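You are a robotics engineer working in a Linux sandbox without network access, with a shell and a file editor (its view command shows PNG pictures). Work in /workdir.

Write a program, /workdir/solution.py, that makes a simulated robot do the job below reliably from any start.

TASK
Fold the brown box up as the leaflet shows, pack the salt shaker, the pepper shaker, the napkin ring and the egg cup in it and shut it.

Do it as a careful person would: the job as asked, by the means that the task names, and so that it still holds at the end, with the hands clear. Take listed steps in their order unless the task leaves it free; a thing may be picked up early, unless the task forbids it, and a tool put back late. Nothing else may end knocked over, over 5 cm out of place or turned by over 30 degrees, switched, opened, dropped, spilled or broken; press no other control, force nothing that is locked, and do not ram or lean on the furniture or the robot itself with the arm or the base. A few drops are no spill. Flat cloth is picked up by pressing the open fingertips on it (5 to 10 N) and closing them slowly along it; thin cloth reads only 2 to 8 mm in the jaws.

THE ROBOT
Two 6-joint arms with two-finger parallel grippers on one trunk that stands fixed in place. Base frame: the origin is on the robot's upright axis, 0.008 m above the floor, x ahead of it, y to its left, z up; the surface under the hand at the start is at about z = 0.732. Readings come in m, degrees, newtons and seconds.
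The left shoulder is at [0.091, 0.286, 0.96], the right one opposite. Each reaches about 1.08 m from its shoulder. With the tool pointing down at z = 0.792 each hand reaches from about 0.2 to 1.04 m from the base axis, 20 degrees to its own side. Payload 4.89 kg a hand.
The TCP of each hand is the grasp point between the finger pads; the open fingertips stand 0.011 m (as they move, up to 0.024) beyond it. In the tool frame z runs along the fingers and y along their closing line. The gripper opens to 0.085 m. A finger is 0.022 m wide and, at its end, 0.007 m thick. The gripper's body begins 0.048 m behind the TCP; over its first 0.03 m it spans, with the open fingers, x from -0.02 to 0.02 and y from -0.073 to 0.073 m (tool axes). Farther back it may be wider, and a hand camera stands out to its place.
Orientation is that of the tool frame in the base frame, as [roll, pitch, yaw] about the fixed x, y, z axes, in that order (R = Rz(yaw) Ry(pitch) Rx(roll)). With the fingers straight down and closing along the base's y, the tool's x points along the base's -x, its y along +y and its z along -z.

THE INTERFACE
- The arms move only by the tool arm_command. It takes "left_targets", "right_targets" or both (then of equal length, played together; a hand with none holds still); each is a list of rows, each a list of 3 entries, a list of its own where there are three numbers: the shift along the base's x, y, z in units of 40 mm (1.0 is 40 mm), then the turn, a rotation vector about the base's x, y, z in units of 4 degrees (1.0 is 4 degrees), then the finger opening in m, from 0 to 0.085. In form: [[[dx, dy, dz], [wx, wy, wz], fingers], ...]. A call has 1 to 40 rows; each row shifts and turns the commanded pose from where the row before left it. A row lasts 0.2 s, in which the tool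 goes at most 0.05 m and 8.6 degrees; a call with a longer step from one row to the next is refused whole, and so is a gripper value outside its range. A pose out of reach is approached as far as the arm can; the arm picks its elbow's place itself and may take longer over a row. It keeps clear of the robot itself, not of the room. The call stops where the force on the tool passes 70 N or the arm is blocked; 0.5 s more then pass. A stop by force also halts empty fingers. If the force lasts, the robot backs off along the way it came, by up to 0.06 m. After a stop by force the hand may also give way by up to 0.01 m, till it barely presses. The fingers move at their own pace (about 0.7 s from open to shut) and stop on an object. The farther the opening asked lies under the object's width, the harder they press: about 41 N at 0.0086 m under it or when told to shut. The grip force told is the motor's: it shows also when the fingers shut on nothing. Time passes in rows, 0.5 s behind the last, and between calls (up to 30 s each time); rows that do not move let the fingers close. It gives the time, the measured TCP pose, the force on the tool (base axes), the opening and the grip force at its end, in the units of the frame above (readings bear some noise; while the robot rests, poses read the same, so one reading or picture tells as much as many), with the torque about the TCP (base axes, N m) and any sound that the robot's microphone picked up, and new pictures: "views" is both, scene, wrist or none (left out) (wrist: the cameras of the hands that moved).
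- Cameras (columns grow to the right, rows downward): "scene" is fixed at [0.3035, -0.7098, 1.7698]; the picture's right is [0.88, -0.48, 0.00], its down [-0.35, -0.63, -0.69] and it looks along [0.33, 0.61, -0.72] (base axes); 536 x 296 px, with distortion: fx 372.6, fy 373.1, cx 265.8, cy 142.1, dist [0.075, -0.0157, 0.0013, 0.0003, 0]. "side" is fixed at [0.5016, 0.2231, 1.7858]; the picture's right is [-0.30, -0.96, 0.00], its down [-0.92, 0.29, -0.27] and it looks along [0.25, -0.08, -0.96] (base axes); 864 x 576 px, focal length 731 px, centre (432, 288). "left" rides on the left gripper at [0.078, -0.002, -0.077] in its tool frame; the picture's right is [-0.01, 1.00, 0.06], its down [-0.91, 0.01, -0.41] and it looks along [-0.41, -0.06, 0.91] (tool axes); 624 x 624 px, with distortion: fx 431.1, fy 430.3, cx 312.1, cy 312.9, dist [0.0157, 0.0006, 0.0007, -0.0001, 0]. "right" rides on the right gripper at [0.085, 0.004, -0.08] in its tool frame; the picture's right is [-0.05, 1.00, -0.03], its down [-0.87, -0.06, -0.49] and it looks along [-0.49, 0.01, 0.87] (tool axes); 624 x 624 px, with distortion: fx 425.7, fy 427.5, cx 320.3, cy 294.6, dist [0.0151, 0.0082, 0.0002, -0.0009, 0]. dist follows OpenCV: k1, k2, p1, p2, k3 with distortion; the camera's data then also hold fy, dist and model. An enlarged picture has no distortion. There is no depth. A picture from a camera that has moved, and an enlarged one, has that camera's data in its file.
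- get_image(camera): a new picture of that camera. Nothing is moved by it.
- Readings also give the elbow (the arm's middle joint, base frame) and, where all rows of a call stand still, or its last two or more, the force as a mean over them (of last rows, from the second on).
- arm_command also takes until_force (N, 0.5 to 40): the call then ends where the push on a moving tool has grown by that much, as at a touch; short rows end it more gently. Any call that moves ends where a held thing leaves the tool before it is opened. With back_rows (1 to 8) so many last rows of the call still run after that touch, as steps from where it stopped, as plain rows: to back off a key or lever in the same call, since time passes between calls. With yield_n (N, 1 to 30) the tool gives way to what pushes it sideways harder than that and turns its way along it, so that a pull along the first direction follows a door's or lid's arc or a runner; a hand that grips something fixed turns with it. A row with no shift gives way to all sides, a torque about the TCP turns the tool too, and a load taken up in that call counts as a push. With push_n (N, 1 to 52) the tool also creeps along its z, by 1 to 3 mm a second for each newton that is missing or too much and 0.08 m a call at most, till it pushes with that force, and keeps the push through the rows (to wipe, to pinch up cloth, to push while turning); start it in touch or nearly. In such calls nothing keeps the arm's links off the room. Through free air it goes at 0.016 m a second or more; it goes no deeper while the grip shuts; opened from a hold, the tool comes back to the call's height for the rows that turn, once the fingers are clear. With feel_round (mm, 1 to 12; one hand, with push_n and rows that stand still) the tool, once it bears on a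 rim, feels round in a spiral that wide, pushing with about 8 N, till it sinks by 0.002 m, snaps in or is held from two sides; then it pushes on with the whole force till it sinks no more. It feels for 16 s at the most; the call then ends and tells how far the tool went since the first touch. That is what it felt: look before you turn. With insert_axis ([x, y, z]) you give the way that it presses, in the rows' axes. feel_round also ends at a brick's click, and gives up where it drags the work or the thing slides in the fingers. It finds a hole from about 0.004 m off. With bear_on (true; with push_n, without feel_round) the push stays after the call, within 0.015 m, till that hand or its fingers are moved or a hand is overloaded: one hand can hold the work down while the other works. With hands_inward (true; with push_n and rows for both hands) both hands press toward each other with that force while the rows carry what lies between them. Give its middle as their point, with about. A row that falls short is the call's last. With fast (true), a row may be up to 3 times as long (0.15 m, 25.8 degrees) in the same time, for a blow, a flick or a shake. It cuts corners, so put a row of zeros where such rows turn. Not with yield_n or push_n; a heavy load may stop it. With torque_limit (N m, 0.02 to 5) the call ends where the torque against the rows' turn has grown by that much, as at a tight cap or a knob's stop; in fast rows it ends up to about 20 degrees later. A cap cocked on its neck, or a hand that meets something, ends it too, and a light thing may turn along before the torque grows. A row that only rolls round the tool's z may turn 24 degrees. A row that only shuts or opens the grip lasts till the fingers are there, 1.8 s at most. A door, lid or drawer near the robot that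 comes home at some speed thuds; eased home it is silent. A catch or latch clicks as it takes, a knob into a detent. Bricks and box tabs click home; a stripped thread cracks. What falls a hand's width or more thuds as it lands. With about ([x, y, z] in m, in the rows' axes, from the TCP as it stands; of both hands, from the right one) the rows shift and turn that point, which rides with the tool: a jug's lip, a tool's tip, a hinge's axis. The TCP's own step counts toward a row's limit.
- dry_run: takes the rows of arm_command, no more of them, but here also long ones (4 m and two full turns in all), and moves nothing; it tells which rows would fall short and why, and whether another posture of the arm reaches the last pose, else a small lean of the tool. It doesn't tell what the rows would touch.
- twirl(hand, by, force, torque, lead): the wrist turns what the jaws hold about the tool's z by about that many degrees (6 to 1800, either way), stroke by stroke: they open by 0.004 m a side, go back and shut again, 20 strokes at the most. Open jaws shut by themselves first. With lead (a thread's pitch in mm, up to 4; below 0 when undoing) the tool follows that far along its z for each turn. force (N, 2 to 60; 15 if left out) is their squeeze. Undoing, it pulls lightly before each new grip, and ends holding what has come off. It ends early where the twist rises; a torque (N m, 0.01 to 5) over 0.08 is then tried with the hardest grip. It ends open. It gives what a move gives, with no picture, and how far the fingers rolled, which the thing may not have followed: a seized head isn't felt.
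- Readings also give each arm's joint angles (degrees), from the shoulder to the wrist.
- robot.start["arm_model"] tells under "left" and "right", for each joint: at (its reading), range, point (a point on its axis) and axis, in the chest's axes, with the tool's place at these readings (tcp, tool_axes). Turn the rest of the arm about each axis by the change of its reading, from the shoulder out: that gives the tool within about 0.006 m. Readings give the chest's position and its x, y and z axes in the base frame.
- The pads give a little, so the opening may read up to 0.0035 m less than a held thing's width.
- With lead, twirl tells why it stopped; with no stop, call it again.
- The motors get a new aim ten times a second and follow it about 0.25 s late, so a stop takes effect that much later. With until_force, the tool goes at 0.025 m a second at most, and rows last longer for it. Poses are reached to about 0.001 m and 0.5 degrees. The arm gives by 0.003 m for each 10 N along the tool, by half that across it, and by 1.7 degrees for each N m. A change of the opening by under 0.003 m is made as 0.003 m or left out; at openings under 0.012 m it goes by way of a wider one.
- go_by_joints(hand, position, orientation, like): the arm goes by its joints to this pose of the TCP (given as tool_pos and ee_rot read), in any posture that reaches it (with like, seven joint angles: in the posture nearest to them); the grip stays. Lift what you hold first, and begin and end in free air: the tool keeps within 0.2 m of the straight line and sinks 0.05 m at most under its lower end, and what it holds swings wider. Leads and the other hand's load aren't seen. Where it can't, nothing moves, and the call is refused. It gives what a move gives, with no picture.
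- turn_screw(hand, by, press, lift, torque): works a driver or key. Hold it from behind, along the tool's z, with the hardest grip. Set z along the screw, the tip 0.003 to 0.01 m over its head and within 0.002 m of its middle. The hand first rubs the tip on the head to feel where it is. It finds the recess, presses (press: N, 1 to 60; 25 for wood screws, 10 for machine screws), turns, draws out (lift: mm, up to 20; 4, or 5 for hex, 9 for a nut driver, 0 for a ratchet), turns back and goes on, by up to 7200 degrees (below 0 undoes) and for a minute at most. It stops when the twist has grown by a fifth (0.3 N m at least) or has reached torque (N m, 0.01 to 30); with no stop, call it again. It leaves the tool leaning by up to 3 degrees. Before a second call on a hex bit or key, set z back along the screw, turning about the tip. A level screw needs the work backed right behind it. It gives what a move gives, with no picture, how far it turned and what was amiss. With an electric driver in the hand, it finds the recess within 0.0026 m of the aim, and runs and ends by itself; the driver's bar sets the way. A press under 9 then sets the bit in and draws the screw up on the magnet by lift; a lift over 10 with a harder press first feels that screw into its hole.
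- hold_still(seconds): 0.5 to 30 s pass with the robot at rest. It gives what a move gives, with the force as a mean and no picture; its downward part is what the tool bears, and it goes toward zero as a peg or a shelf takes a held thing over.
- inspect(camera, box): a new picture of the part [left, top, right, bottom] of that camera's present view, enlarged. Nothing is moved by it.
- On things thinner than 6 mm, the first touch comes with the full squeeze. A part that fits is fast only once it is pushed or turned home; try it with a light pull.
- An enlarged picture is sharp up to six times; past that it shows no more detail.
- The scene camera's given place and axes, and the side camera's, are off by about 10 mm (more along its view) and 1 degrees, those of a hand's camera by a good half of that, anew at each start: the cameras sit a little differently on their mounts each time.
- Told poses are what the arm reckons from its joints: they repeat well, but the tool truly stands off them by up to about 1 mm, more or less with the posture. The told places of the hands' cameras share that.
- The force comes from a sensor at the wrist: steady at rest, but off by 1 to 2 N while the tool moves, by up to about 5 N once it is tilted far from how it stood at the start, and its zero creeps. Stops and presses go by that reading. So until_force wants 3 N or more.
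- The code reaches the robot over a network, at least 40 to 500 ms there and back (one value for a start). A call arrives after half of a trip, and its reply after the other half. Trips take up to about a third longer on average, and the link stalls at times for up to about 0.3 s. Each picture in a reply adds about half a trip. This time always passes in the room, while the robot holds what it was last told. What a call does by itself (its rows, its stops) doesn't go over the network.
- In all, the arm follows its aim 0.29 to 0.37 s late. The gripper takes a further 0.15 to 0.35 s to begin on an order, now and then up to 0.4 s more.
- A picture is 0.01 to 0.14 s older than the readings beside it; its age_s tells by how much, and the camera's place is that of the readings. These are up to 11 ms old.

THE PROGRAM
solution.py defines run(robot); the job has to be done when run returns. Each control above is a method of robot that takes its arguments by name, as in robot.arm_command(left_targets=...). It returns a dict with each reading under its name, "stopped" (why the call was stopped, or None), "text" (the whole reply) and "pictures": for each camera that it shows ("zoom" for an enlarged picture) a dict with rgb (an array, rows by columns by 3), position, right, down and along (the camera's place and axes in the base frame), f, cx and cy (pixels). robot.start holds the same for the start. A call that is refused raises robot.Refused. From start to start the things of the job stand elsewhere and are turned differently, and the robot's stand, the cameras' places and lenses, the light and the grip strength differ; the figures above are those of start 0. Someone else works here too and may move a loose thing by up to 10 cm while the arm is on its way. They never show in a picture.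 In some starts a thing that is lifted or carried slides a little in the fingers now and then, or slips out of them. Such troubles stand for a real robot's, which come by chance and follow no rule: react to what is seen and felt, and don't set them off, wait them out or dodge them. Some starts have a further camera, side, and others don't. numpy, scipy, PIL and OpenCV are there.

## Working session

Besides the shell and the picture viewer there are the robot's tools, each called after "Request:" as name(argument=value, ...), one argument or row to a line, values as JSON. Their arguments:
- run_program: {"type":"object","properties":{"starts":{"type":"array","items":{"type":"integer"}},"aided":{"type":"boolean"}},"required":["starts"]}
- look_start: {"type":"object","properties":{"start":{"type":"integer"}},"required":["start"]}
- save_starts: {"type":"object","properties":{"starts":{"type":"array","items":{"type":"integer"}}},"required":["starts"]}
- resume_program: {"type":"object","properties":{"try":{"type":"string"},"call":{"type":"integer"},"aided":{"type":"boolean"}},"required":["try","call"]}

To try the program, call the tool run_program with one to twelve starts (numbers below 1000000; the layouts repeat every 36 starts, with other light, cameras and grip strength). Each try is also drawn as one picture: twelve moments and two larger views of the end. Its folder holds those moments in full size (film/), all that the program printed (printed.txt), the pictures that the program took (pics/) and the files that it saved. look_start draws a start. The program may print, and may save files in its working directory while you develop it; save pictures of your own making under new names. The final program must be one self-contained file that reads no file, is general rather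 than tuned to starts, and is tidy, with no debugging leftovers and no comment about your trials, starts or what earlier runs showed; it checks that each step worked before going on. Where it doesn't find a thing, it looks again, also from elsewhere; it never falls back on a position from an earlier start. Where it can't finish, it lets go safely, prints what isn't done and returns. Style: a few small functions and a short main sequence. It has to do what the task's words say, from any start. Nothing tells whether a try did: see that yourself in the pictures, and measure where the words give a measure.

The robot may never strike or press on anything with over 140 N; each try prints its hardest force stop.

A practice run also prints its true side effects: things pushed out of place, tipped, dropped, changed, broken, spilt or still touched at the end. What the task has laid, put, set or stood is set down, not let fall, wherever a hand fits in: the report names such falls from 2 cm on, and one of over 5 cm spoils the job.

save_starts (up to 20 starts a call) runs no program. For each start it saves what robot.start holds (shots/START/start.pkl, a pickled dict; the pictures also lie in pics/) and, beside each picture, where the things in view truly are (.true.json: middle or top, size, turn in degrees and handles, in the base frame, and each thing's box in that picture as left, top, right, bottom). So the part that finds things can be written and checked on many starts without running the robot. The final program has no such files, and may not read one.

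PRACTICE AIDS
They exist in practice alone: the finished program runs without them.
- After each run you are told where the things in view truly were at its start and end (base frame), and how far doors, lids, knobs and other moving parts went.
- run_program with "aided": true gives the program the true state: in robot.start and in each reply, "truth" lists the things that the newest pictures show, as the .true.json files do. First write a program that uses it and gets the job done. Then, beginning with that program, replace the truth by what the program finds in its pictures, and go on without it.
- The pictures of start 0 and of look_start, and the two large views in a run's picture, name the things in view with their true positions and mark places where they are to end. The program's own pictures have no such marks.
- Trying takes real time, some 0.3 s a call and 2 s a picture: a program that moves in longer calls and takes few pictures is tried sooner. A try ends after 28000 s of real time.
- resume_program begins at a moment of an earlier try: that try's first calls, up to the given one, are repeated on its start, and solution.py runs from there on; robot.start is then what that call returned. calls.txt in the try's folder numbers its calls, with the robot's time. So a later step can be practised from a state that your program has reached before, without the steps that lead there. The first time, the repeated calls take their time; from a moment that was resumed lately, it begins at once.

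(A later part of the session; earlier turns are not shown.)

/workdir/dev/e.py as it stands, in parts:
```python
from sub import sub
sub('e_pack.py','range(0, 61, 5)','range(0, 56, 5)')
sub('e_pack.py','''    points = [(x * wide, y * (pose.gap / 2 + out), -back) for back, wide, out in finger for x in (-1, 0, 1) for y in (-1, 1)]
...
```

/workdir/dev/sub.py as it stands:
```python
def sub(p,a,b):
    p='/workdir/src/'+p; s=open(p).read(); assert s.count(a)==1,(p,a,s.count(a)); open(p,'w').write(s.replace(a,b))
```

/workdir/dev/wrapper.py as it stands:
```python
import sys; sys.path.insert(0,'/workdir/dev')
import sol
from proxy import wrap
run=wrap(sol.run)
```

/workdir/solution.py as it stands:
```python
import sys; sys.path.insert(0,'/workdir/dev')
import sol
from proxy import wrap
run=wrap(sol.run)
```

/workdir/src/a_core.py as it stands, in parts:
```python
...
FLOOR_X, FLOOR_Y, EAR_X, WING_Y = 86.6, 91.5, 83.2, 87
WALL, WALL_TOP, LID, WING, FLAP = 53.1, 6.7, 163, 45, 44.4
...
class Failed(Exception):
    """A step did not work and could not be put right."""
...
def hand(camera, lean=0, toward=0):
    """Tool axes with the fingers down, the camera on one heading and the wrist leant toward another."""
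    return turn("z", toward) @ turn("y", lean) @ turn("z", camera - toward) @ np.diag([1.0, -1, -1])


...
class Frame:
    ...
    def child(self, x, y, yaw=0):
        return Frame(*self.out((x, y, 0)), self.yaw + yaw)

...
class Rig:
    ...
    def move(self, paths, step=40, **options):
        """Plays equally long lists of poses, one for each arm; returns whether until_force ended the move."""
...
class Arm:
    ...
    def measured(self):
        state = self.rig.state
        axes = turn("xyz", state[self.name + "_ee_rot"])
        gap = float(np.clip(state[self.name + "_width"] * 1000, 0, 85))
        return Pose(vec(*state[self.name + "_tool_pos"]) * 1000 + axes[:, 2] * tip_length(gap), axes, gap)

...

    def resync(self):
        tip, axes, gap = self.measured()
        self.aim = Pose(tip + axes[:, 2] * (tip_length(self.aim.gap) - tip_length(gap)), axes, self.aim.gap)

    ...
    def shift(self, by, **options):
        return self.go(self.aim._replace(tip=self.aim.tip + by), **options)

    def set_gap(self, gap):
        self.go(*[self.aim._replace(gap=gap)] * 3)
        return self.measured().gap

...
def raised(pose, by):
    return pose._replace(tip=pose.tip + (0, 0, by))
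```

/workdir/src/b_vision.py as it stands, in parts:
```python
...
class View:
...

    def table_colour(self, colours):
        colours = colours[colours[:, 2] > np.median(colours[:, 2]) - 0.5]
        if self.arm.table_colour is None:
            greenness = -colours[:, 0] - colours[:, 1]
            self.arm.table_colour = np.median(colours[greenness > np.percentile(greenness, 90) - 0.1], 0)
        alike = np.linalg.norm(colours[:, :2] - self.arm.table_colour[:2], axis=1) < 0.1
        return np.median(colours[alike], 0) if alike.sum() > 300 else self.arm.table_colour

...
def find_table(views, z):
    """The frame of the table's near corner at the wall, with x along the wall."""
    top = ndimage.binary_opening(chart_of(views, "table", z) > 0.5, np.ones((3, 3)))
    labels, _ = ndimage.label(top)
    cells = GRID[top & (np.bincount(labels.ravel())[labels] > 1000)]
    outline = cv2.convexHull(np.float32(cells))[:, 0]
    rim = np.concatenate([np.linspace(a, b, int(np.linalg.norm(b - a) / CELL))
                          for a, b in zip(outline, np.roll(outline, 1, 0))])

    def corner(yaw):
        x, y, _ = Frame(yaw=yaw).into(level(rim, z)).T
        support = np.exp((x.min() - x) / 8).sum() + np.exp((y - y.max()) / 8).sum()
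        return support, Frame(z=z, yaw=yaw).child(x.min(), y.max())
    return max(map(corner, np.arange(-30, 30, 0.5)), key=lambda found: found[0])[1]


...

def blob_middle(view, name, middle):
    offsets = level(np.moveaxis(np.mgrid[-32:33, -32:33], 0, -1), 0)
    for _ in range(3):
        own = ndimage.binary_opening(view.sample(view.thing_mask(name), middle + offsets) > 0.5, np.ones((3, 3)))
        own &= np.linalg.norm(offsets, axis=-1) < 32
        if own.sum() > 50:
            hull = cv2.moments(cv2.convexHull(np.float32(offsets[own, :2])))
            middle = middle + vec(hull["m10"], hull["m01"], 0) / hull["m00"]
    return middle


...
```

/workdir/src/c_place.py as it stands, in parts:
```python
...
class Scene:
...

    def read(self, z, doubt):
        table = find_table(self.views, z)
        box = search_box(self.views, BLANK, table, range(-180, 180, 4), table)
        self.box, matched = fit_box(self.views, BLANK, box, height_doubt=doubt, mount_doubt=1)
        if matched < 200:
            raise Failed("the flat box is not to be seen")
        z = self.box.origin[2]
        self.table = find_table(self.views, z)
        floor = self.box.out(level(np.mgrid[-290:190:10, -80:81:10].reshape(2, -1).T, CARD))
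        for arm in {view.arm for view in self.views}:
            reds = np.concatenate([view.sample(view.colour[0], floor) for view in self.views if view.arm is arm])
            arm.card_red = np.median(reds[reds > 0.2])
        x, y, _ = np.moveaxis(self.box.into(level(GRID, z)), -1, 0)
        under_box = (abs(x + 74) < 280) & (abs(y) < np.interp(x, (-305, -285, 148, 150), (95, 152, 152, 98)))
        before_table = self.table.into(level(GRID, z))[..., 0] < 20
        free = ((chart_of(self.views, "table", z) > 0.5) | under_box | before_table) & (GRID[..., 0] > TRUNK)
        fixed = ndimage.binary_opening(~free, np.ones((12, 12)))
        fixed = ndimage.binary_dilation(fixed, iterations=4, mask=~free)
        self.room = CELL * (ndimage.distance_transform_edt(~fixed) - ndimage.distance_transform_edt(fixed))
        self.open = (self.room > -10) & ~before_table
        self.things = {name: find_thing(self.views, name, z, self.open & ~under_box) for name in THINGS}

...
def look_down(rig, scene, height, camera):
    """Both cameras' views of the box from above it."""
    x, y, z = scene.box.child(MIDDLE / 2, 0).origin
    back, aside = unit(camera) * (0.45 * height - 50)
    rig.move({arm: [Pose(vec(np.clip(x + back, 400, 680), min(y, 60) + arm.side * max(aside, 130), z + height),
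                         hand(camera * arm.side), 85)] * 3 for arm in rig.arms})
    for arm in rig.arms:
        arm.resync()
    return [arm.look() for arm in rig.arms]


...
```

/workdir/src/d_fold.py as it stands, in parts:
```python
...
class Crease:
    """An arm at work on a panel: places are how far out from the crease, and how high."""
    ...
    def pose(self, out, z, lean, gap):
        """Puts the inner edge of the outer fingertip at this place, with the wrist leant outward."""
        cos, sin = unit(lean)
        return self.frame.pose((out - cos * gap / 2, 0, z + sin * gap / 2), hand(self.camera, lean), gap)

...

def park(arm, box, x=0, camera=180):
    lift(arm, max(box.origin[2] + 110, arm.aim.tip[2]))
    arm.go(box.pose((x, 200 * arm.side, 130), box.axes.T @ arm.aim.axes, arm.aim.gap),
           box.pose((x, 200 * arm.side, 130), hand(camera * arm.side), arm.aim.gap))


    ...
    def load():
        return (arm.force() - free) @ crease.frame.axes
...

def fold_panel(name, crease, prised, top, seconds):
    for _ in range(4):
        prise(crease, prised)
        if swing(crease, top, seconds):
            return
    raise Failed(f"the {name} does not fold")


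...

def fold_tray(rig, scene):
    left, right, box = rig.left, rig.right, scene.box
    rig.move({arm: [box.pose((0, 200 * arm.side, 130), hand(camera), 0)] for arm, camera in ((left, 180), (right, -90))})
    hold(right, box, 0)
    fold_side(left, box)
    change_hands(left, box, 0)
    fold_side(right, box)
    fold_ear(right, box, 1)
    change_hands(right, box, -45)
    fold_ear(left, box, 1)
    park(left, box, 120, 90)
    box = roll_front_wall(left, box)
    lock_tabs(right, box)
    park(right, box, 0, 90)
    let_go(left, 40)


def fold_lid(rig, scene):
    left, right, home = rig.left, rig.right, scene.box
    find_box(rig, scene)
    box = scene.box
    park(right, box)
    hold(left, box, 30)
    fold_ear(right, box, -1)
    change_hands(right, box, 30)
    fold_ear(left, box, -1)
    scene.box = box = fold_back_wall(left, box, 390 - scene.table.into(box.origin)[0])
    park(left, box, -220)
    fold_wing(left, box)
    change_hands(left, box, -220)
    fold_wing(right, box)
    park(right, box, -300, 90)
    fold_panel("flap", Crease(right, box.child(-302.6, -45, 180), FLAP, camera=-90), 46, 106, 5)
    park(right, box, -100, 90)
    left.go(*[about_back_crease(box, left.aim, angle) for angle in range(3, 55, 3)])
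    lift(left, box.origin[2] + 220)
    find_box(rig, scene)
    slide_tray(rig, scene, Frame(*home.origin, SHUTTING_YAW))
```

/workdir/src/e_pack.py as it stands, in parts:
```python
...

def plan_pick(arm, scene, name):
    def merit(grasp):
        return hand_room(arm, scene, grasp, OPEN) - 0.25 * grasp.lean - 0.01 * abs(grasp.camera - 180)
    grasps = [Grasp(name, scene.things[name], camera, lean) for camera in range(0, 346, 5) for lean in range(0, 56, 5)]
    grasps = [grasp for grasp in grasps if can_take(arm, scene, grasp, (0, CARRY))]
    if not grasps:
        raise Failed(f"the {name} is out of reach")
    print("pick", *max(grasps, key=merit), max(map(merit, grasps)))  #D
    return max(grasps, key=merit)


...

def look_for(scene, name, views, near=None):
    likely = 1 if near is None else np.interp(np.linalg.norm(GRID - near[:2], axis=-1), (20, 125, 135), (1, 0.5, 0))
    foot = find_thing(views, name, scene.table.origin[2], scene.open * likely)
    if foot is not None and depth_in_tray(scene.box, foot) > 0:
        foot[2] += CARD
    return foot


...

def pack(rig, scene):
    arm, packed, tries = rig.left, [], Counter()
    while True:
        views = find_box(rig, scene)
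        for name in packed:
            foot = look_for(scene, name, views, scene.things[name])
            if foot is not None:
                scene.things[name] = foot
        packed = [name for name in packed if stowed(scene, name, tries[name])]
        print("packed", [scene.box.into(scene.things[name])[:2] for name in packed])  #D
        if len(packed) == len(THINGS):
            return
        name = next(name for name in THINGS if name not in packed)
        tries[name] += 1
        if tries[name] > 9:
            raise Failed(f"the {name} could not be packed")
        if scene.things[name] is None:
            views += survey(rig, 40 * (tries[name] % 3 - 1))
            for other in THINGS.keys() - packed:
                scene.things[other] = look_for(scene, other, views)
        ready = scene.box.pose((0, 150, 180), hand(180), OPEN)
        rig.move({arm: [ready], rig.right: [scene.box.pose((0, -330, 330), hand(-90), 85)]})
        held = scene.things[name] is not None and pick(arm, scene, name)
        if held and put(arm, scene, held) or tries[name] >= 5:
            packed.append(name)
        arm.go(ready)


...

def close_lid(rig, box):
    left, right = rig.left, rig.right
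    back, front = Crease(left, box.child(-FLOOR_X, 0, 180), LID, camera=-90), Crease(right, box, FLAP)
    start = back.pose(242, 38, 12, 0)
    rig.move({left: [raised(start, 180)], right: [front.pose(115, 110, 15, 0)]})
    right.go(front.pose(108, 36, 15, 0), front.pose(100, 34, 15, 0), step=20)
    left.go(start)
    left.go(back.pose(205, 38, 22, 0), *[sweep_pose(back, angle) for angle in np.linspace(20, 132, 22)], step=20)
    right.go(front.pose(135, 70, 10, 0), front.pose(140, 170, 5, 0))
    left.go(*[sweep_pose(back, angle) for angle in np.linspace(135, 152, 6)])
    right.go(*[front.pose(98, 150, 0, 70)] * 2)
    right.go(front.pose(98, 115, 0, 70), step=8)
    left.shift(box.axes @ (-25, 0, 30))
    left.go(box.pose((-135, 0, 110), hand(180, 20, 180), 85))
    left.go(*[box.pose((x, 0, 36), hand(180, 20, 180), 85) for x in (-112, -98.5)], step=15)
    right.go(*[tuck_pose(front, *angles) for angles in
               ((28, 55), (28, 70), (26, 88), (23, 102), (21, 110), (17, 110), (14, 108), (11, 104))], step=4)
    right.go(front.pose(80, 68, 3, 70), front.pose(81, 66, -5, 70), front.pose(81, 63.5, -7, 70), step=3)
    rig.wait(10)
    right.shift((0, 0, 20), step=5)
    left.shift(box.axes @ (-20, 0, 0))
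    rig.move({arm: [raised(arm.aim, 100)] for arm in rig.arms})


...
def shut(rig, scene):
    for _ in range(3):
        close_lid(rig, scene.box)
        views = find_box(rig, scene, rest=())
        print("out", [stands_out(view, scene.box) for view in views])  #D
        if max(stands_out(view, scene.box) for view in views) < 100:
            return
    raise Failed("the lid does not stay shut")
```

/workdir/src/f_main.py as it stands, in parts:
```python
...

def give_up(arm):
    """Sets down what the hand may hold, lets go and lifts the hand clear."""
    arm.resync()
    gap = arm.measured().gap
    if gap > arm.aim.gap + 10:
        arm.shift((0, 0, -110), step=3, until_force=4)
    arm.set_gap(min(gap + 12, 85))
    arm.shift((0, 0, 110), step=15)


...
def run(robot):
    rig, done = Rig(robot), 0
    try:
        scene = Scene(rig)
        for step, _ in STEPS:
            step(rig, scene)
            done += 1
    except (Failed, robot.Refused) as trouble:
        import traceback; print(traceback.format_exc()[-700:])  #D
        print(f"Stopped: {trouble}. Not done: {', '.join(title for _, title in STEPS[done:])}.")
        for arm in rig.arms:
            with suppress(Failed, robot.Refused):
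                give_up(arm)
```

View /workdir/runs/044_start173/film.png

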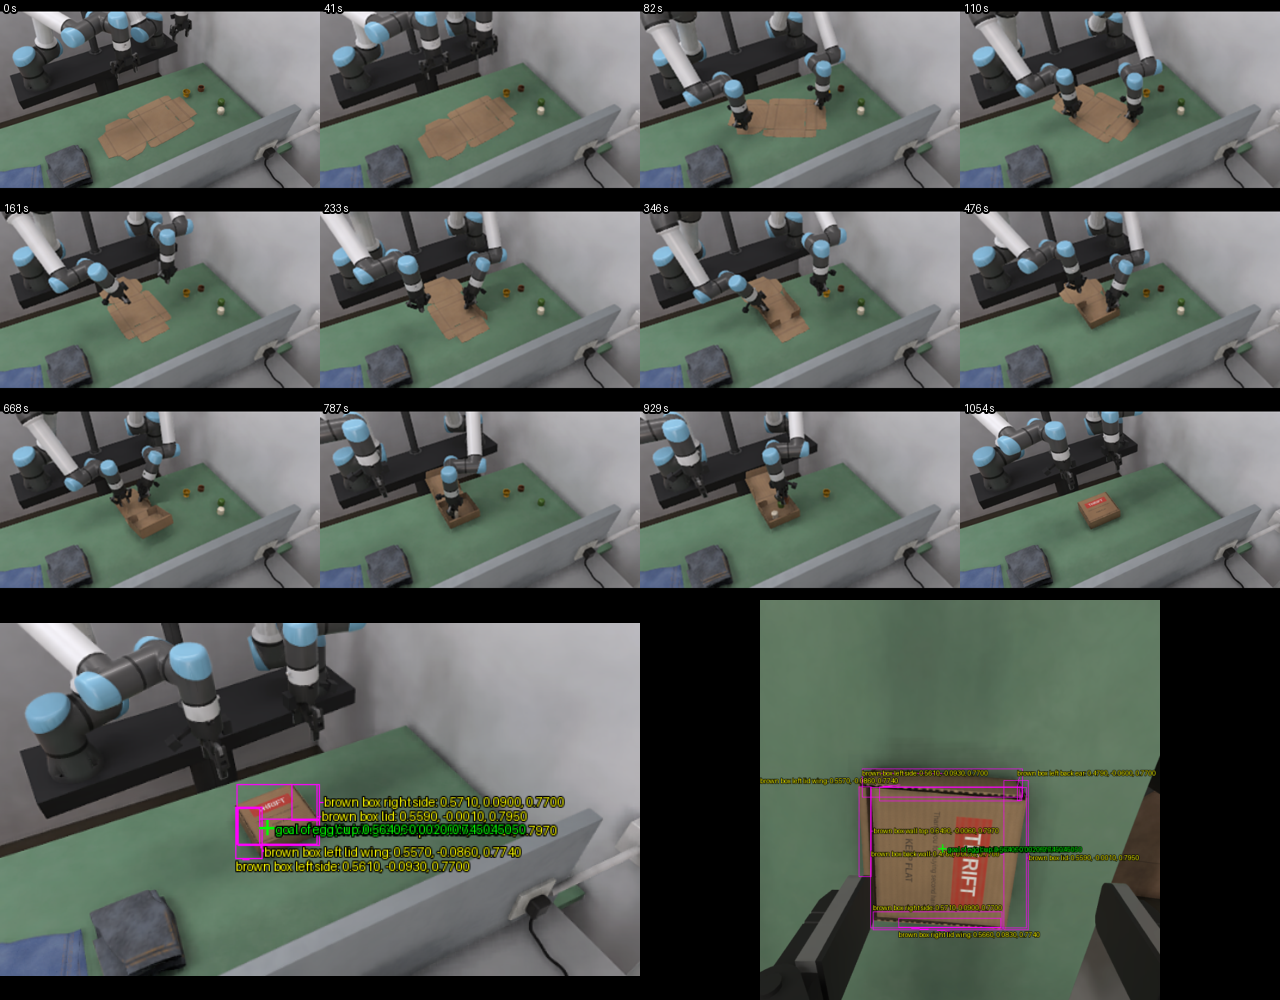

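```bash
cd /workdir/dev && cp -r ../src ../dev/src_044 && python - <<'E'
from sub import sub
# safety and empty-result handling
sub('b_vision.py',"    outline = cv2.convexHull(np.float32(cells))[:, 0]\n","    if not len(cells):\n        raise Failed(\"the table is not to be seen\")\n    outline = cv2.convexHull(np.float32(cells))[:, 0]\n")
sub('f_main.py','''def give_up(arm):
    """Sets down what the hand may hold, lets go and lifts the hand clear."""
    arm.resync()
    gap = arm.measured().gap
    if gap > arm.aim.gap + 10:
        arm.shift((0, 0, -110), step=3, until_force=4)
    arm.set_gap(min(gap + 12, 85))
    arm.shift((0, 0, 110), step=15)
''','''def give_up(rig):
    """Sets down what the hands may hold, lets go and lifts them clear."""
    for arm in rig.arms:
        arm.resync()
        gap = arm.measured().gap
        with suppress(Failed):
            if gap > arm.aim.gap + 10:
                arm.shift((0, 0, -110), step=3, until_force=4)
            arm.set_gap(min(gap + 12, 85))
    rig.move({arm: [raised(arm.aim, 150)] for arm in rig.arms}, step=15)
''')
sub('f_main.py','''        for arm in rig.arms:
            with suppress(Failed, robot.Refused):
                give_up(arm)
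''','''        with suppress(Failed, robot.Refused):
            give_up(rig)
''')
# docstrings
def doc(f,head,text,ind=4): sub(f,head+"\n",head+"\n"+" "*ind+'"""'+text+'"""\n')
doc('a_core.py',"    def resync(self):","Takes the measured pose as the commanded one, as the robot does after a stop.",8)
doc('b_vision.py',"    def table_colour(self, colours):","The green table's colour in this picture.",8)
doc('b_vision.py',"def blob_middle(view, name, middle):","The middle of the patch of the thing's colour that lies about this place.")
doc('c_place.py',"    def read(self, z, doubt):","Finds everything in the survey's views, given the table's height and how doubtful that is.",8)
doc('d_fold.py',"def park(arm, box, x=0, camera=180):","Takes the hand up and to its own side of the box.")
doc('d_fold.py',"def fold_panel(name, crease, prised, top, seconds):","Folds a flat panel; it is bent well past where it is to stay, since card springs back.")
doc('d_fold.py',"def fold_tray(rig, scene):","The leaflet's first steps: sides up, front ears in, front wall up, inner wall rolled in and locked.")
doc('d_fold.py',"def fold_lid(rig, scene):","The leaflet's next steps: back ears in, back wall up, the lid's wings and flap in.")
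doc('e_pack.py',"def plan_pick(arm, scene, name):","The most upright grasp within reach that leaves the hand room.")
doc('e_pack.py',"def look_for(scene, name, views, near=None):","The thing's foot on the table or in the tray, or None.")
doc('e_pack.py',"def pack(rig, scene):","Packs the things in their order; one that was moved or has slipped is looked for and taken anew.")
sub('d_fold.py','''    rig.move({arm: [box.pose((0, 200 * arm.side, 130), hand(camera), 0)] for arm, camera in ((left, 180), (right, -90))})
''','''    rig.move({left: [box.pose((0, 200, 130), hand(180), 0)], right: [box.pose((0, -200, 130), hand(-90), 0)]})
''')
# shutting in two named halves
sub('e_pack.py','''def close_lid(rig, box):
    left, right = rig.left, rig.right
    back, front = Crease(left, box.child(-FLOOR_X, 0, 180), LID, camera=-90), Crease(right, box, FLAP)
''','''def bring_lid_over(rig, box):
    """The left hand sweeps the lid up and over; the right one first backs the box, then takes the lid on."""
    left, right = rig.arms
    back, front = Crease(left, box.child(-FLOOR_X, 0, 180), LID, camera=-90), Crease(right, box, FLAP)
''')
sub('e_pack.py','''    left.shift(box.axes @ (-25, 0, 30))
''','''    left.shift(box.axes @ (-25, 0, 30))


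def tuck_lid_in(rig, box):
    """The left hand backs the box; the right one tucks the flap in behind the front wall and presses the lid home."""
    left, right = rig.arms
    front = Crease(right, box, FLAP)
''')
sub('e_pack.py','''        close_lid(rig, scene.box)
''','''        bring_lid_over(rig, scene.box)
        tuck_lid_in(rig, scene.box)
''')
E
cat > final.sh <<'E'
cd /workdir; cat src/*.py | grep -v '#D$' > solution.py; sh dev/mk.sh
awk 'length>120{print "long", FNR}' solution.py; grep -n "print(" solution.py; python -m pyflakes solution.py 2>/dev/null; python -c "import ast;ast.parse(open('solution.py').read())"; wc -l solution.py
E
sh final.sh; cat off.py; python - <<'E'
# vision on pictures that show nothing must end in Failed, not in a crash
import sys,pickle,copy,numpy as np,warnings
sys.path.insert(0,'/workdir'); import solution as S
from proxy import load
R=load('/workdir/runs/044_start160')
class Fake:
    class Refused(Exception): pass
    def __init__(s,frm,col): s.n=0; s.frm=frm; s.col=col; s.start=s.mod(R[0][2]); s.last=R[0][2]; s.lastpic={}
    def mod(s,r):
        if s.n<s.frm: return r
        return {**r,'pictures':{k:{**v,'rgb':np.full((624,624,3),s.col,np.uint8)} for k,v in r['pictures'].items()}}
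    def __getattr__(s,name):
        def call(**kw):
            if s.n+1<len(R) and R[s.n+1][0]==name and (name!='get_image' or R[s.n+1][1]==kw): s.n+=1; r=R[s.n][2]
            else: r=s.lastpic[kw['camera']] if name=='get_image' else s.last
            if name=='get_image': s.lastpic[kw['camera']]=r
            else: s.last=r
            return s.mod(r)
        return call
for frm,col in ((0,(0,0,0)),(0,(90,130,90)),(18,(0,0,0)),(18,(90,130,90))): S.run(Fake(frm,col))
E
```

```text
1191:        print(f"Stopped: {trouble}. Not done: {', '.join(title for _, title in STEPS[done:])}.")
1193 solution.py
from sol import *
from proxy import load
import pickle,time,types,glob,sys
poses=np.load('/workdir/dev/poses.npy')
def surveyed(folder,**kw):
    R=load(folder); rig=Rig(types.SimpleNamespace(start=R[0][2])); n=int(folder.split('start')[1])%36
    V=[View(getattr(rig,r[1]['camera']),r[2]['pictures'][r[1]['camera']]) for r in [r for r in R if r[0]=='get_image'][:10]]
    tb=Frame(*poses[n,:2]*1000,R[0][4]['brown box']['foot_top_z'][0]*1000,np.degrees(poses[n,2]))
    return R,rig,V,tb
def err(b,tb): return np.r_[b.origin-tb.origin,(b.yaw-tb.yaw+180)%360-180]
import re
def opened(folder):
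    """replies and a rig with the run's camera calibration"""
    folder='/workdir/runs/'+folder; R=load(folder); rig=Rig(types.SimpleNamespace(start=R[0][2]))
    def view(i):
        rig.state=[r[2] for r in R[:i] if r[0]!='get_image'][-1]
        return View(getattr(rig,R[i][1]['camera']),R[i][2]['pictures'][R[i][1]['camera']])
    sc=Scene.__new__(Scene); sc.views=[view(i) for i in range(15) if R[i][0]=='get_image']; sc.read(R[0][4]['brown box']['foot_top_z'][0]*1000,.01); rig.scene=sc
    L=[l for l in open(folder+'/log.txt') if l.startswith('cal')][0]
    for a,t in zip(rig.arms,re.findall(r'\[(.*?)\]',L)[1:]): a.mount_error=np.array(t.split(),float)/([1]*6+[100])
    return R,rig,view,float(re.findall(r'\[(.*?)\]',L)[0].split()[2])
def sheet(ims,n,size):
    ims=[cv2.resize(i,size,interpolation=cv2.INTER_AREA) for i in ims]; ims+=[ims[0]*0]*(-len(ims)%n)
    cv2.imwrite('/workdir/dev/a.png',np.vstack([np.hstack(ims[i:i+n]) for i in range(0,len(ims),n)]))
Stopped: a hand ran into something. Not done: laying the blank out, folding the sides and the front wall, folding the back wall and the lid, packing, shutting the box.
Stopped: a hand ran into something. Not done: laying the blank out, folding the sides and the front wall, folding the back wall and the lid, packing, shutting the box.
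Stopped: a hand ran into something. Not done: laying the blank out, folding the sides and the front wall, folding the back wall and the lid, packing, shutting the box.
Stopped: a hand ran into something. Not done: laying the blank out, folding the sides and the front wall, folding the back wall and the lid, packing, shutting the box.
```

```bash
cd /workdir/dev && cat > t19.py <<'E'
import sys,pickle,copy,numpy as np,warnings
sys.path.insert(0,'/workdir'); import solution as S
from proxy import load
R=load('/workdir/runs/044_start160')
class Fake:
    class Refused(Exception): pass
    def __init__(s,frm,col): s.n=0; s.frm=frm; s.col=col; s.start=s.mod(R[0][2]); s.last=R[0][2]; s.lastpic={}
    def mod(s,r):
        if s.n<s.frm: return r
        return {**r,'pictures':{k:{**v,'rgb':np.full((624,624,3),s.col,np.uint8)} for k,v in r['pictures'].items()}}
    def __getattr__(s,name):
        def call(**kw):
            if s.n+1<len(R) and R[s.n+1][0]==name and (name!='get_image' or R[s.n+1][1]==kw): s.n+=1; r=R[s.n][2]
            else: r=s.lastpic[kw['camera']] if name=='get_image' else s.last
            if name=='get_image': s.lastpic[kw['camera']]=r
            else: s.last=r
            return {**s.mod(r),'stopped':'touch' if 'until_force' in kw else None}
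        return call
for frm,col in ((0,(0,0,0)),(0,(90,130,90)),(18,(0,0,0)),(18,(90,130,90))): S.run(Fake(frm,col))
E
python t19.py 2>&1 | cut -c1-150 | tail -20; rm -rf /workdir/__pycache__
```

```text
Stopped: the flat box is not to be seen. Not done: laying the blank out, folding the sides and the front wall, folding the back wall and the lid, pack
Stopped: the flat box is not to be seen. Not done: laying the blank out, folding the sides and the front wall, folding the back wall and the lid, pack
Stopped: the box is lost from sight. Not done: laying the blank out, folding the sides and the front wall, folding the back wall and the lid, packing,
Stopped: the box is lost from sight. Not done: laying the blank out, folding the sides and the front wall, folding the back wall and the lid, packing,
```

```bash
cd /workdir; md5sum solution.py; head -c 600 solution.py
```

```text
89e35cfeed5d0e00f9a3e2848ddf2ecf  solution.py
"""Folds a mailer box from its flat blank, packs four table things in it and shuts it.

Lengths are in mm, angles in degrees and forces in N. The box's frame lies on the table under the
middle of its floor, with x toward its front wall.
"""
import re
from collections import Counter, namedtuple
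from contextlib import suppress

import cv2
import numpy as np
from scipy import ndimage
from scipy.optimize import least_squares
from scipy.spatial.transform import Rotation

# The blank: card thickness, creases of the floor, and lengths of the panels from their creases.
CARD = 3.2
FLOOR_X, FLOOR_Y, EAR
```

Request:
run_program(
  starts=[1001,2014,3027,4040,5053,6066,7079,8092,9105,10118,11131,12144],
)

```text
start 1001: the program ran to its end; ended at 1013 s after 401 calls; force stops 0; side effects: none; picture: runs/045_start1001/film.png
truly, at the start (base frame, m): brown box middle [0.674, 0.077, 0.743], turned -179.0 degrees; salt shaker middle [0.823, 0.391, 0.762], turned 136.0 degrees; brown box inside top [0.674, 0.075, 0.745], turned -179.0 degrees; pepper shaker middle [0.772, 0.442, 0.762], turned -54.0 degrees; napkin ring middle [0.609, 0.422, 0.755], turned -105.0 degrees; egg cup middle [0.6, 0.314, 0.76], turned 66.0 degrees; brown box right side middle [0.556, 0.075, 0.743], turned to 0.0 degrees (shut 90.0, open 0.0); brown box right back ear middle [0.558, -0.037, 0.743], turned to 0.0 degrees (shut 90.0, open 0.0); brown box back wall middle [0.676, -0.037, 0.743], turned to -0.0 degrees (shut 90.0, open 0.0); brown box right front ear middle [0.555, 0.188, 0.743], turned to -0.0 degrees (shut 90.0, open 0.0); brown box right lid wing middle [0.57, -0.149, 0.743], turned to 0.0 degrees (shut 90.0, open 0.0); brown box front wall middle [0.673, 0.19, 0.743], turned to -0.0 degrees (shut 90.0, open 0.0); brown box lid middle [0.677, -0.145, 0.743], turned to 0.0 degrees (shut 90.0, open 0.0); brown box inner wall middle [0.672, 0.249, 0.743], turned to -0.0 degrees (shut 90.0, open 0.0); brown box wall top middle [0.672, 0.22,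 0.743], turned to -0.0 degrees (shut 90.0, open 0.0); brown box left side middle [0.792, 0.078, 0.743], turned to 0.0 degrees (shut 90.0, open 0.0)
truly, at the end (base frame, m): brown box middle [0.57, 0.0, 0.743], turned 87.0 degrees; salt shaker middle [0.591, -0.033, 0.765], turned 176.0 degrees; brown box inside top [0.568, 0.0, 0.745], turned 87.0 degrees; pepper shaker middle [0.533, 0.036, 0.765], turned -43.0 degrees; napkin ring middle [0.595, 0.033, 0.758], turned -156.0 degrees; egg cup middle [0.53, -0.031, 0.763], turned 97.0 degrees; brown box left lid wing middle [0.561, -0.085, 0.775], turned to 95.8 degrees (shut 90.0, open 0.0); brown box right lid wing middle [0.57, 0.085, 0.775], turned to 96.1 degrees (shut 90.0, open 0.0); brown box left side middle [0.565, -0.092, 0.77], turned to 90.0 degrees (shut 90.0, open 0.0); brown box right side middle [0.574, 0.091, 0.77], turned to 90.3 degrees (shut 90.0, open 0.0); brown box lid middle [0.562, 0.0, 0.795], turned to 93.0 degrees (shut 90.0, open 0.0); brown box right back ear middle [0.489, 0.066, 0.77], turned to 89.5 degrees (shut 90.0, open 0.0); brown box left back ear middle [0.483, -0.058, 0.77], turned to 89.5 degrees (shut 90.0, open 0.0); brown box left front ear middle [0.65, -0.067, 0.77], turned to 89.6 degrees (shut 90.0, open 0.0); brown box wall top middle [0.653, -0.005, 0.796], turned to 93.4 degrees (shut 90.0, open 0.0); brown box back wall middle [0.482, 0.004, 0.77], turned to 87.7 degrees (shut 90.0, open 0.0)
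truly, parts that move: brown box right side turns from 90 (shut) to 0 (open) degrees: 0 at the start, 0 to 148.5 on the way, 90.3 at the end; brown box right back ear turns from 90 (shut) to 0 (open) degrees: 0 at the start, -35.1 to 148.9 on the way, 89.5 at the end; brown box back wall turns from 90 (shut) to 0 (open) degrees: -0 at the start, -0.8 to 90.5 on the way, 87.7 at the end; brown box right front ear turns from 90 (shut) to 0 (open) degrees: -0 at the start, -35.2 to 144 on the way, 89.6 at the end; brown box right lid wing turns from 90 (shut) to 0 (open) degrees: 0 at the start, 0 to 161.6 on the way, 96.1 at the end; brown box front wall turns from 90 (shut) to 0 (open) degrees: -0 at the start, -0 to 90.6 on the way, 89.5 at the end; brown box lid turns from 90 (shut) to 0 (open) degrees: 0 at the start, -1.8 to 93 on the way, 93 at the end; brown box inner wall turns from 90 (shut) to 0 (open) degrees: -0 at the start, -0 to 110.3 on the way, 85.8 at the end

start 2014: the program ran to its end; ended at 928 s after 442 calls; force stops 0; side effects: none; picture: runs/045_start2014/film.png
truly, at the start (base frame, m): brown box middle [0.69, 0.221, 0.734], turned 113.0 degrees; salt shaker middle [0.801, 0.513, 0.752], turned -68.0 degrees; brown box inside top [0.688, 0.22, 0.735], turned 113.0 degrees; pepper shaker middle [0.727, 0.441, 0.752], turned 166.0 degrees; napkin ring middle [0.609, 0.491, 0.746], turned 155.0 degrees; egg cup middle [0.776, 0.598, 0.751], turned -155.0 degrees; brown box left lid wing middle [0.526, 0.033, 0.734], turned to 0.0 degrees (shut 90.0, open 0.0); brown box left back ear middle [0.633, 0.068, 0.734], turned to 0.0 degrees (shut 90.0, open 0.0); brown box lid middle [0.486, 0.133, 0.734], turned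 to 0.0 degrees (shut 90.0, open 0.0); brown box back wall middle [0.586, 0.176, 0.734], turned to -0.0 degrees (shut 90.0, open 0.0); brown box lid flap middle [0.392, 0.092, 0.734], turned to 0.0 degrees (shut 90.0, open 0.0); brown box left side middle [0.736, 0.112, 0.734], turned to 0.0 degrees (shut 90.0, open 0.0); brown box right lid wing middle [0.441, 0.231, 0.734], turned to 0.0 degrees (shut 90.0, open 0.0); brown box right back ear middle [0.539, 0.285, 0.734], turned to 0.0 degrees (shut 90.0, open 0.0); brown box right side middle [0.643, 0.329, 0.734], turned to 0.0 degrees (shut 90.0, open 0.0); brown box left front ear middle [0.84, 0.157, 0.734], turned to -0.0 degrees (shut 90.0, open 0.0)
truly, at the end (base frame, m): brown box middle [0.579, 0.008, 0.734], turned 87.0 degrees; salt shaker middle [0.595, -0.031, 0.755], turned -31.0 degrees; brown box inside top [0.577, 0.008, 0.735], turned 87.0 degrees; pepper shaker middle [0.601, 0.043, 0.755], turned -83.0 degrees; napkin ring middle [0.537, -0.023, 0.749], turned -160.0 degrees; egg cup middle [0.541, 0.043, 0.754], turned -149.0 degrees; brown box left lid wing middle [0.571, -0.077, 0.766], turned to 95.3 degrees (shut 90.0, open 0.0); brown box right lid wing middle [0.58, 0.093, 0.766], turned to 96.0 degrees (shut 90.0, open 0.0); brown box left side middle [0.574, -0.084, 0.76], turned to 89.3 degrees (shut 90.0, open 0.0); brown box right side middle [0.584, 0.099, 0.76], turned to 90.5 degrees (shut 90.0, open 0.0); brown box lid middle [0.572, 0.008, 0.786], turned to 92.6 degrees (shut 90.0, open 0.0); brown box right back ear middle [0.499, 0.074, 0.76], turned to 89.5 degrees (shut 90.0, open 0.0); brown box left back ear middle [0.492, -0.05, 0.761], turned to 89.7 degrees (shut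 90.0, open 0.0); brown box left front ear middle [0.659, -0.059, 0.761], turned to 89.6 degrees (shut 90.0, open 0.0); brown box back wall middle [0.491, 0.012, 0.76], turned to 87.6 degrees (shut 90.0, open 0.0); brown box wall top middle [0.662, 0.003, 0.787], turned to 78.9 degrees (shut 90.0, open 0.0)
truly, parts that move: brown box left lid wing turns from 90 (shut) to 0 (open) degrees: 0 at the start, 0 to 160.5 on the way, 95.3 at the end; brown box left back ear turns from 90 (shut) to 0 (open) degrees: 0 at the start, -33.2 to 146.1 on the way, 89.7 at the end; brown box lid turns from 90 (shut) to 0 (open) degrees: 0 at the start, -1.8 to 92.6 on the way, 92.6 at the end; brown box back wall turns from 90 (shut) to 0 (open) degrees: -0 at the start, -1 to 90.5 on the way, 87.6 at the end; brown box lid flap turns from 90 (shut) to 0 (open) degrees: 0 at the start, 0 to 100.6 on the way, 87.2 at the end; brown box left side turns from 90 (shut) to 0 (open) degrees: 0 at the start, 0 to 148 on the way, 89.3 at the end; brown box right lid wing turns from 90 (shut) to 0 (open) degrees: 0 at the start, 0 to 161.2 on the way, 96 at the end; brown box right back ear turns from 90 (shut) to 0 (open) degrees: 0 at the start, -36 to 147.9 on the way, 89.5 at the end

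start 3027: the program ran to its end; ended at 894 s after 388 calls; force stops 0; side effects: none; picture: runs/045_start3027/film.png
truly, at the start (base frame, m): brown box middle [0.624, 0.024, 0.748], turned 130.0 degrees; salt shaker middle [0.733, 0.345, 0.765], turned -14.0 degrees; brown box inside top [0.623, 0.023, 0.749], turned 130.0 degrees; pepper shaker middle [0.852, 0.4, 0.765], turned -165.0 degrees; napkin ring middle [0.844, 0.276, 0.761], turned -54.0 degrees; egg cup middle [0.727, 0.28, 0.766], turned 86.0 degrees; brown box left back ear middle [0.614, -0.139, 0.748], turned to 0.0 degrees (shut 90.0, open 0.0); brown box back wall middle [0.537, -0.049, 0.748], turned to -0.0 degrees (shut 90.0, open 0.0); brown box left side middle [0.7, -0.066, 0.748], turned to 0.0 degrees (shut 90.0, open 0.0); brown box left lid wing middle [0.521, -0.203, 0.748], turned to 0.0 degrees (shut 90.0, open 0.0); brown box lid middle [0.455, -0.118, 0.748], turned to 0.0 degrees (shut 90.0, open 0.0); brown box right back ear middle [0.462, 0.042, 0.748], turned to 0.0 degrees (shut 90.0, open 0.0); brown box right lid wing middle [0.383, -0.038, 0.748], turned to 0.0 degrees (shut 90.0, open 0.0); brown box left front ear middle [0.786, 0.006, 0.748], turned to -0.0 degrees (shut 90.0, open 0.0); brown box lid flap middle [0.375, -0.185, 0.748], turned to 0.0 degrees (shut 90.0, open 0.0); brown box right side middle [0.548, 0.115, 0.748], turned to 0.0 degrees (shut 90.0, open 0.0)
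truly, at the end (base frame, m): brown box middle [0.568, 0.003, 0.748], turned 87.0 degrees; salt shaker middle [0.588, -0.03, 0.768], turned -19.0 degrees; brown box inside top [0.566, 0.003, 0.749], turned 87.0 degrees; pepper shaker middle [0.593, 0.038, 0.768], turned -157.0 degrees; napkin ring middle [0.525, -0.028, 0.764], turned -24.0 degrees; egg cup middle [0.53, 0.04, 0.769], turned 85.0 degrees; brown box left lid wing middle [0.559, -0.081, 0.779], turned to 96.7 degrees (shut 90.0, open 0.0); brown box right lid wing middle [0.568, 0.088, 0.779], turned to 96.1 degrees (shut 90.0, open 0.0); brown box left side middle [0.563, -0.089, 0.775], turned to 89.4 degrees (shut 90.0, open 0.0); brown box right side middle [0.573, 0.094, 0.775], turned to 90.0 degrees (shut 90.0, open 0.0); brown box right back ear middle [0.488, 0.069, 0.775], turned to 89.5 degrees (shut 90.0, open 0.0); brown box lid middle [0.561, 0.003, 0.8], turned to 93.2 degrees (shut 90.0, open 0.0); brown box left back ear middle [0.481, -0.055, 0.775], turned to 89.6 degrees (shut 90.0, open 0.0); brown box left front ear middle [0.647, -0.064, 0.775], turned to 89.6 degrees (shut 90.0, open 0.0); brown box back wall middle [0.48, 0.008, 0.775], turned to 87.7 degrees (shut 90.0, open 0.0); brown box wall top middle [0.651, -0.002, 0.802], turned to 81.4 degrees (shut 90.0, open 0.0)
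truly, parts that move: brown box left back ear turns from 90 (shut) to 0 (open) degrees: 0 at the start, -37.8 to 146.1 on the way, 89.6 at the end; brown box back wall turns from 90 (shut) to 0 (open) degrees: -0 at the start, -0.9 to 90.5 on the way, 87.7 at the end; brown box left side turns from 90 (shut) to 0 (open) degrees: 0 at the start, 0 to 149.1 on the way, 89.4 at the end; brown box left lid wing turns from 90 (shut) to 0 (open) degrees: 0 at the start, 0 to 162.5 on the way, 96.7 at the end; brown box lid turns from 90 (shut) to 0 (open) degrees: 0 at the start, -1.7 to 93.2 on the way, 93.2 at the end; brown box right back ear turns from 90 (shut) to 0 (open) degrees: 0 at the start, -32.6 to 148.1 on the way, 89.5 at the end; brown box right lid wing turns from 90 (shut) to 0 (open) degrees: 0 at the start, 0 to 161.1 on the way, 96.1 at the end; brown box left front ear turns from 90 (shut) to 0 (open) degrees: -0 at the start, -37.9 to 145.2 on the way, 89.6 at the end

start 4040: the program ran to its end; ended at 949 s after 388 calls; force stops 0; side effects: none; picture: runs/045_start4040/film.png
truly, at the start (base frame, m): brown box middle [0.562, 0.126, 0.743], turned 151.0 degrees; salt shaker middle [0.778, 0.335, 0.762], turned 127.0 degrees; brown box inside top [0.561, 0.124, 0.744], turned 151.0 degrees; pepper shaker middle [0.919, 0.282, 0.762], turned -101.0 degrees; napkin ring middle [0.883, 0.217, 0.755], turned 162.0 degrees; egg cup middle [0.833, 0.306, 0.76], turned 5.0 degrees; brown box left back ear middle [0.61, -0.03, 0.743], turned to 0.0 degrees (shut 90.0, open 0.0); brown box right front ear middle [0.513, 0.281, 0.743], turned to -0.0 degrees (shut 90.0, open 0.0); brown box left lid wing middle [0.547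, -0.123, 0.743], turned to 0.0 degrees (shut 90.0, open 0.0); brown box back wall middle [0.507, 0.027, 0.743], turned to -0.0 degrees (shut 90.0, open 0.0); brown box lid middle [0.455, -0.068, 0.743], turned to 0.0 degrees (shut 90.0, open 0.0); brown box right side middle [0.459, 0.183, 0.743], turned to 0.0 degrees (shut 90.0, open 0.0); brown box left side middle [0.665, 0.068, 0.743], turned to 0.0 degrees (shut 90.0, open 0.0); brown box lid flap middle [0.404, -0.158, 0.743], turned to 0.0 degrees (shut 90.0, open 0.0); brown box right lid wing middle [0.359, -0.018, 0.743], turned to 0.0 degrees (shut 90.0, open 0.0); brown box right back ear middle [0.404, 0.085, 0.743], turned to 0.0 degrees (shut 90.0, open 0.0)
truly, at the end (base frame, m): brown box middle [0.568, 0.0, 0.743], turned 87.0 degrees; salt shaker middle [0.589, -0.035, 0.765], turned 58.0 degrees; brown box inside top [0.566, 0.0, 0.744], turned 87.0 degrees; pepper shaker middle [0.592, 0.033, 0.765], turned -157.0 degrees; napkin ring middle [0.526, -0.032, 0.758], turned -168.0 degrees; egg cup middle [0.533, 0.034, 0.763], turned -4.0 degrees; brown box left lid wing middle [0.56, -0.085, 0.775], turned to 94.1 degrees (shut 90.0, open 0.0); brown box right lid wing middle [0.569, 0.085, 0.775], turned to 96.0 degrees (shut 90.0, open 0.0); brown box left side middle [0.563, -0.092, 0.769], turned to 89.3 degrees (shut 90.0, open 0.0); brown box right side middle [0.573, 0.091, 0.769], turned to 90.0 degrees (shut 90.0, open 0.0); brown box right back ear middle [0.488, 0.067, 0.769], turned to 89.5 degrees (shut 90.0, open 0.0); brown box lid middle [0.561, 0.0, 0.795], turned to 92.7 degrees (shut 90.0, open 0.0); brown box left back ear middle [0.481, -0.058, 0.77], turned to 89.7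 degrees (shut 90.0, open 0.0); brown box back wall middle [0.481, 0.005, 0.769], turned to 87.6 degrees (shut 90.0, open 0.0); brown box left front ear middle [0.648, -0.067, 0.77], turned to 89.6 degrees (shut 90.0, open 0.0); brown box wall top middle [0.651, -0.005, 0.796], turned to 79.2 degrees (shut 90.0, open 0.0)
truly, parts that move: brown box left back ear turns from 90 (shut) to 0 (open) degrees: 0 at the start, -30.5 to 146.5 on the way, 89.7 at the end; brown box right front ear turns from 90 (shut) to 0 (open) degrees: -0 at the start, -42.9 to 145 on the way, 89.6 at the end; brown box left lid wing turns from 90 (shut) to 0 (open) degrees: 0 at the start, 0 to 158.4 on the way, 94.1 at the end; brown box back wall turns from 90 (shut) to 0 (open) degrees: -0 at the start, -0.9 to 90.5 on the way, 87.6 at the end; brown box lid turns from 90 (shut) to 0 (open) degrees: 0 at the start, -1.2 to 92.7 on the way, 92.7 at the end; brown box right side turns from 90 (shut) to 0 (open) degrees: 0 at the start, 0 to 150.3 on the way, 90 at the end; brown box left side turns from 90 (shut) to 0 (open) degrees: 0 at the start, 0 to 147.4 on the way, 89.3 at the end; brown box lid flap turns from 90 (shut) to 0 (open) degrees: 0 at the start, 0 to 101.3 on the way, 87.1 at the end

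start 5053: the program ran to its end; ended at 940 s after 408 calls; force stops 0; side effects: none; picture: runs/045_start5053/film.png
truly, at the start (base frame, m): brown box middle [0.786, 0.041, 0.734], turned 158.0 degrees; salt shaker middle [0.996, 0.148, 0.752], turned 99.0 degrees; brown box inside top [0.786, 0.039, 0.736], turned 158.0 degrees; pepper shaker middle [0.973, 0.218, 0.752], turned 127.0 degrees; napkin ring middle [0.854, 0.272, 0.747], turned 132.0 degrees; egg cup middle [0.707, 0.286, 0.752], turned -170.0 degrees; brown box right lid wing middle [0.603, -0.128, 0.734], turned to 0.0 degrees (shut 90.0, open 0.0); brown box right back ear middle [0.635, -0.02, 0.734], turned to 0.0 degrees (shut 90.0, open 0.0); brown box lid middle [0.704, -0.165, 0.734], turned to 0.0 degrees (shut 90.0, open 0.0); brown box lid flap middle [0.665, -0.261, 0.734], turned to 0.0 degrees (shut 90.0, open 0.0); brown box right front ear middle [0.719, 0.189, 0.734], turned to -0.0 degrees (shut 90.0, open 0.0); brown box back wall middle [0.744, -0.064, 0.734], turned to -0.0 degrees (shut 90.0, open 0.0); brown box right side middle [0.677, 0.085, 0.734], turned to 0.0 degrees (shut 90.0, open 0.0); brown box left lid wing middle [0.802, -0.208, 0.734], turned to 0.0 degrees (shut 90.0, open 0.0)
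truly, at the end (base frame, m): brown box middle [0.58, -0.027, 0.734], turned 87.0 degrees; salt shaker middle [0.598, -0.061, 0.755], turned 90.0 degrees; brown box inside top [0.578, -0.027, 0.736], turned 87.0 degrees; pepper shaker middle [0.612, 0.017, 0.755], turned 160.0 degrees; napkin ring middle [0.54, 0.01, 0.75], turned 152.0 degrees; egg cup middle [0.539, -0.059, 0.755], turned 149.0 degrees; brown box left lid wing middle [0.572, -0.112, 0.767], turned to 96.1 degrees (shut 90.0, open 0.0); brown box right lid wing middle [0.58, 0.058, 0.767], turned to 95.6 degrees (shut 90.0, open 0.0); brown box left side middle [0.575, -0.119, 0.761], turned to 89.3 degrees (shut 90.0, open 0.0); brown box right side middle [0.584, 0.064, 0.761], turned to 90.1 degrees (shut 90.0, open 0.0); brown box lid middle [0.572, -0.027, 0.787], turned to 92.5 degrees (shut 90.0, open 0.0); brown box right back ear middle [0.499, 0.039, 0.761], turned to 89.5 degrees (shut 90.0, open 0.0); brown box left back ear middle [0.493, -0.085, 0.761], turned to 89.7 degrees (shut 90.0, open 0.0); brown box back wall middle [0.492, -0.023, 0.761], turned to 87.6 degrees (shut 90.0, open 0.0); brown box left front ear middle [0.66, -0.094, 0.761], turned to 89.6 degrees (shut 90.0, open 0.0); brown box wall top middle [0.663, -0.031, 0.788], turned to 79.6 degrees (shut 90.0, open 0.0)
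truly, parts that move: brown box right lid wing turns from 90 (shut) to 0 (open) degrees: 0 at the start, 0 to 160.6 on the way, 95.6 at the end; brown box right back ear turns from 90 (shut) to 0 (open) degrees: 0 at the start, -37.3 to 146.3 on the way, 89.5 at the end; brown box lid turns from 90 (shut) to 0 (open) degrees: 0 at the start, -1.6 to 92.5 on the way, 92.5 at the end; brown box lid flap turns from 90 (shut) to 0 (open) degrees: 0 at the start, 0 to 102.1 on the way, 87.3 at the end; brown box right front ear turns from 90 (shut) to 0 (open) degrees: -0 at the start, -37.4 to 144.6 on the way, 89.6 at the end; brown box back wall turns from 90 (shut) to 0 (open) degrees: -0 at the start, -1.3 to 90.5 on the way, 87.6 at the end; brown box right side turns from 90 (shut) to 0 (open) degrees: 0 at the start, 0 to 149 on the way, 90.1 at the end; brown box left lid wing turns from 90 (shut) to 0 (open) degrees: 0 at the start, 0 to 161.9 on the way, 96.1 at the end

start 6066: the program ran to its end; ended at 926 s after 418 calls; force stops 0; side effects: none; picture: runs/045_start6066/film.png
truly, at the start (base frame, m): brown box middle [0.741, -0.06, 0.742], turned 130.0 degrees; salt shaker middle [0.882, 0.211, 0.76], turned 167.0 degrees; brown box inside top [0.74, -0.061, 0.744], turned 130.0 degrees; pepper shaker middle [1.031, 0.194, 0.76], turned 56.0 degrees; napkin ring middle [0.958, 0.106, 0.756], turned 100.0 degrees; egg cup middle [0.741, 0.25, 0.762], turned -104.0 degrees; brown box right lid wing middle [0.5, -0.121, 0.742], turned to 0.0 degrees (shut 90.0, open 0.0); brown box lid middle [0.571, -0.202, 0.742], turned to 0.0 degrees (shut 90.0, open 0.0); brown box right back ear middle [0.579, -0.041, 0.742], turned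 to 0.0 degrees (shut 90.0, open 0.0); brown box back wall middle [0.654, -0.132, 0.742], turned to -0.0 degrees (shut 90.0, open 0.0); brown box lid flap middle [0.492, -0.268, 0.742], turned to 0.0 degrees (shut 90.0, open 0.0); brown box left lid wing middle [0.638, -0.286, 0.742], turned to 0.0 degrees (shut 90.0, open 0.0); brown box right side middle [0.666, 0.031, 0.742], turned to 0.0 degrees (shut 90.0, open 0.0); brown box left back ear middle [0.73, -0.223, 0.742], turned to 0.0 degrees (shut 90.0, open 0.0); brown box right front ear middle [0.752, 0.103, 0.742], turned to -0.0 degrees (shut 90.0, open 0.0); brown box left side middle [0.817, -0.151, 0.742], turned to 0.0 degrees (shut 90.0, open 0.0)
truly, at the end (base frame, m): brown box middle [0.568, -0.039, 0.742], turned 87.0 degrees; salt shaker middle [0.59, -0.004, 0.763], turned 142.0 degrees; brown box inside top [0.566, -0.039, 0.744], turned 87.0 degrees; pepper shaker middle [0.534, -0.002, 0.763], turned -127.0 degrees; napkin ring middle [0.588, -0.073, 0.759], turned 94.0 degrees; egg cup middle [0.528, -0.072, 0.765], turned -103.0 degrees; brown box left lid wing middle [0.56, -0.124, 0.774], turned to 95.1 degrees (shut 90.0, open 0.0); brown box right lid wing middle [0.568, 0.046, 0.774], turned to 95.2 degrees (shut 90.0, open 0.0); brown box left side middle [0.563, -0.13, 0.769], turned to 89.3 degrees (shut 90.0, open 0.0); brown box right side middle [0.572, 0.053, 0.769], turned to 89.9 degrees (shut 90.0, open 0.0); brown box lid middle [0.561, -0.038, 0.795], turned to 92.7 degrees (shut 90.0, open 0.0); brown box right back ear middle [0.487, 0.027, 0.769], turned to 89.5 degrees (shut 90.0, open 0.0); brown box left back ear middle [0.481, -0.097, 0.769], turned to 89.6 degrees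 (shut 90.0, open 0.0); brown box wall top middle [0.651, -0.043, 0.796], turned to 79.9 degrees (shut 90.0, open 0.0); brown box left front ear middle [0.648, -0.105, 0.769], turned to 89.6 degrees (shut 90.0, open 0.0); brown box back wall middle [0.48, -0.034, 0.769], turned to 87.7 degrees (shut 90.0, open 0.0)
truly, parts that move: brown box right lid wing turns from 90 (shut) to 0 (open) degrees: 0 at the start, 0 to 160.1 on the way, 95.2 at the end; brown box lid turns from 90 (shut) to 0 (open) degrees: 0 at the start, -1.8 to 92.7 on the way, 92.7 at the end; brown box right back ear turns from 90 (shut) to 0 (open) degrees: 0 at the start, -40.6 to 148.2 on the way, 89.5 at the end; brown box back wall turns from 90 (shut) to 0 (open) degrees: -0 at the start, -0.9 to 90.5 on the way, 87.7 at the end; brown box lid flap turns from 90 (shut) to 0 (open) degrees: 0 at the start, 0 to 100.3 on the way, 87 at the end; brown box left lid wing turns from 90 (shut) to 0 (open) degrees: 0 at the start, 0 to 160 on the way, 95.1 at the end; brown box right side turns from 90 (shut) to 0 (open) degrees: 0 at the start, 0 to 149.8 on the way, 89.9 at the end; brown box left back ear turns from 90 (shut) to 0 (open) degrees: 0 at the start, -40.6 to 146.4 on the way, 89.6 at the end

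start 7079: the program ran to its end; ended at 850 s after 389 calls; force stops 0; side effects: none; picture: runs/045_start7079/film.png
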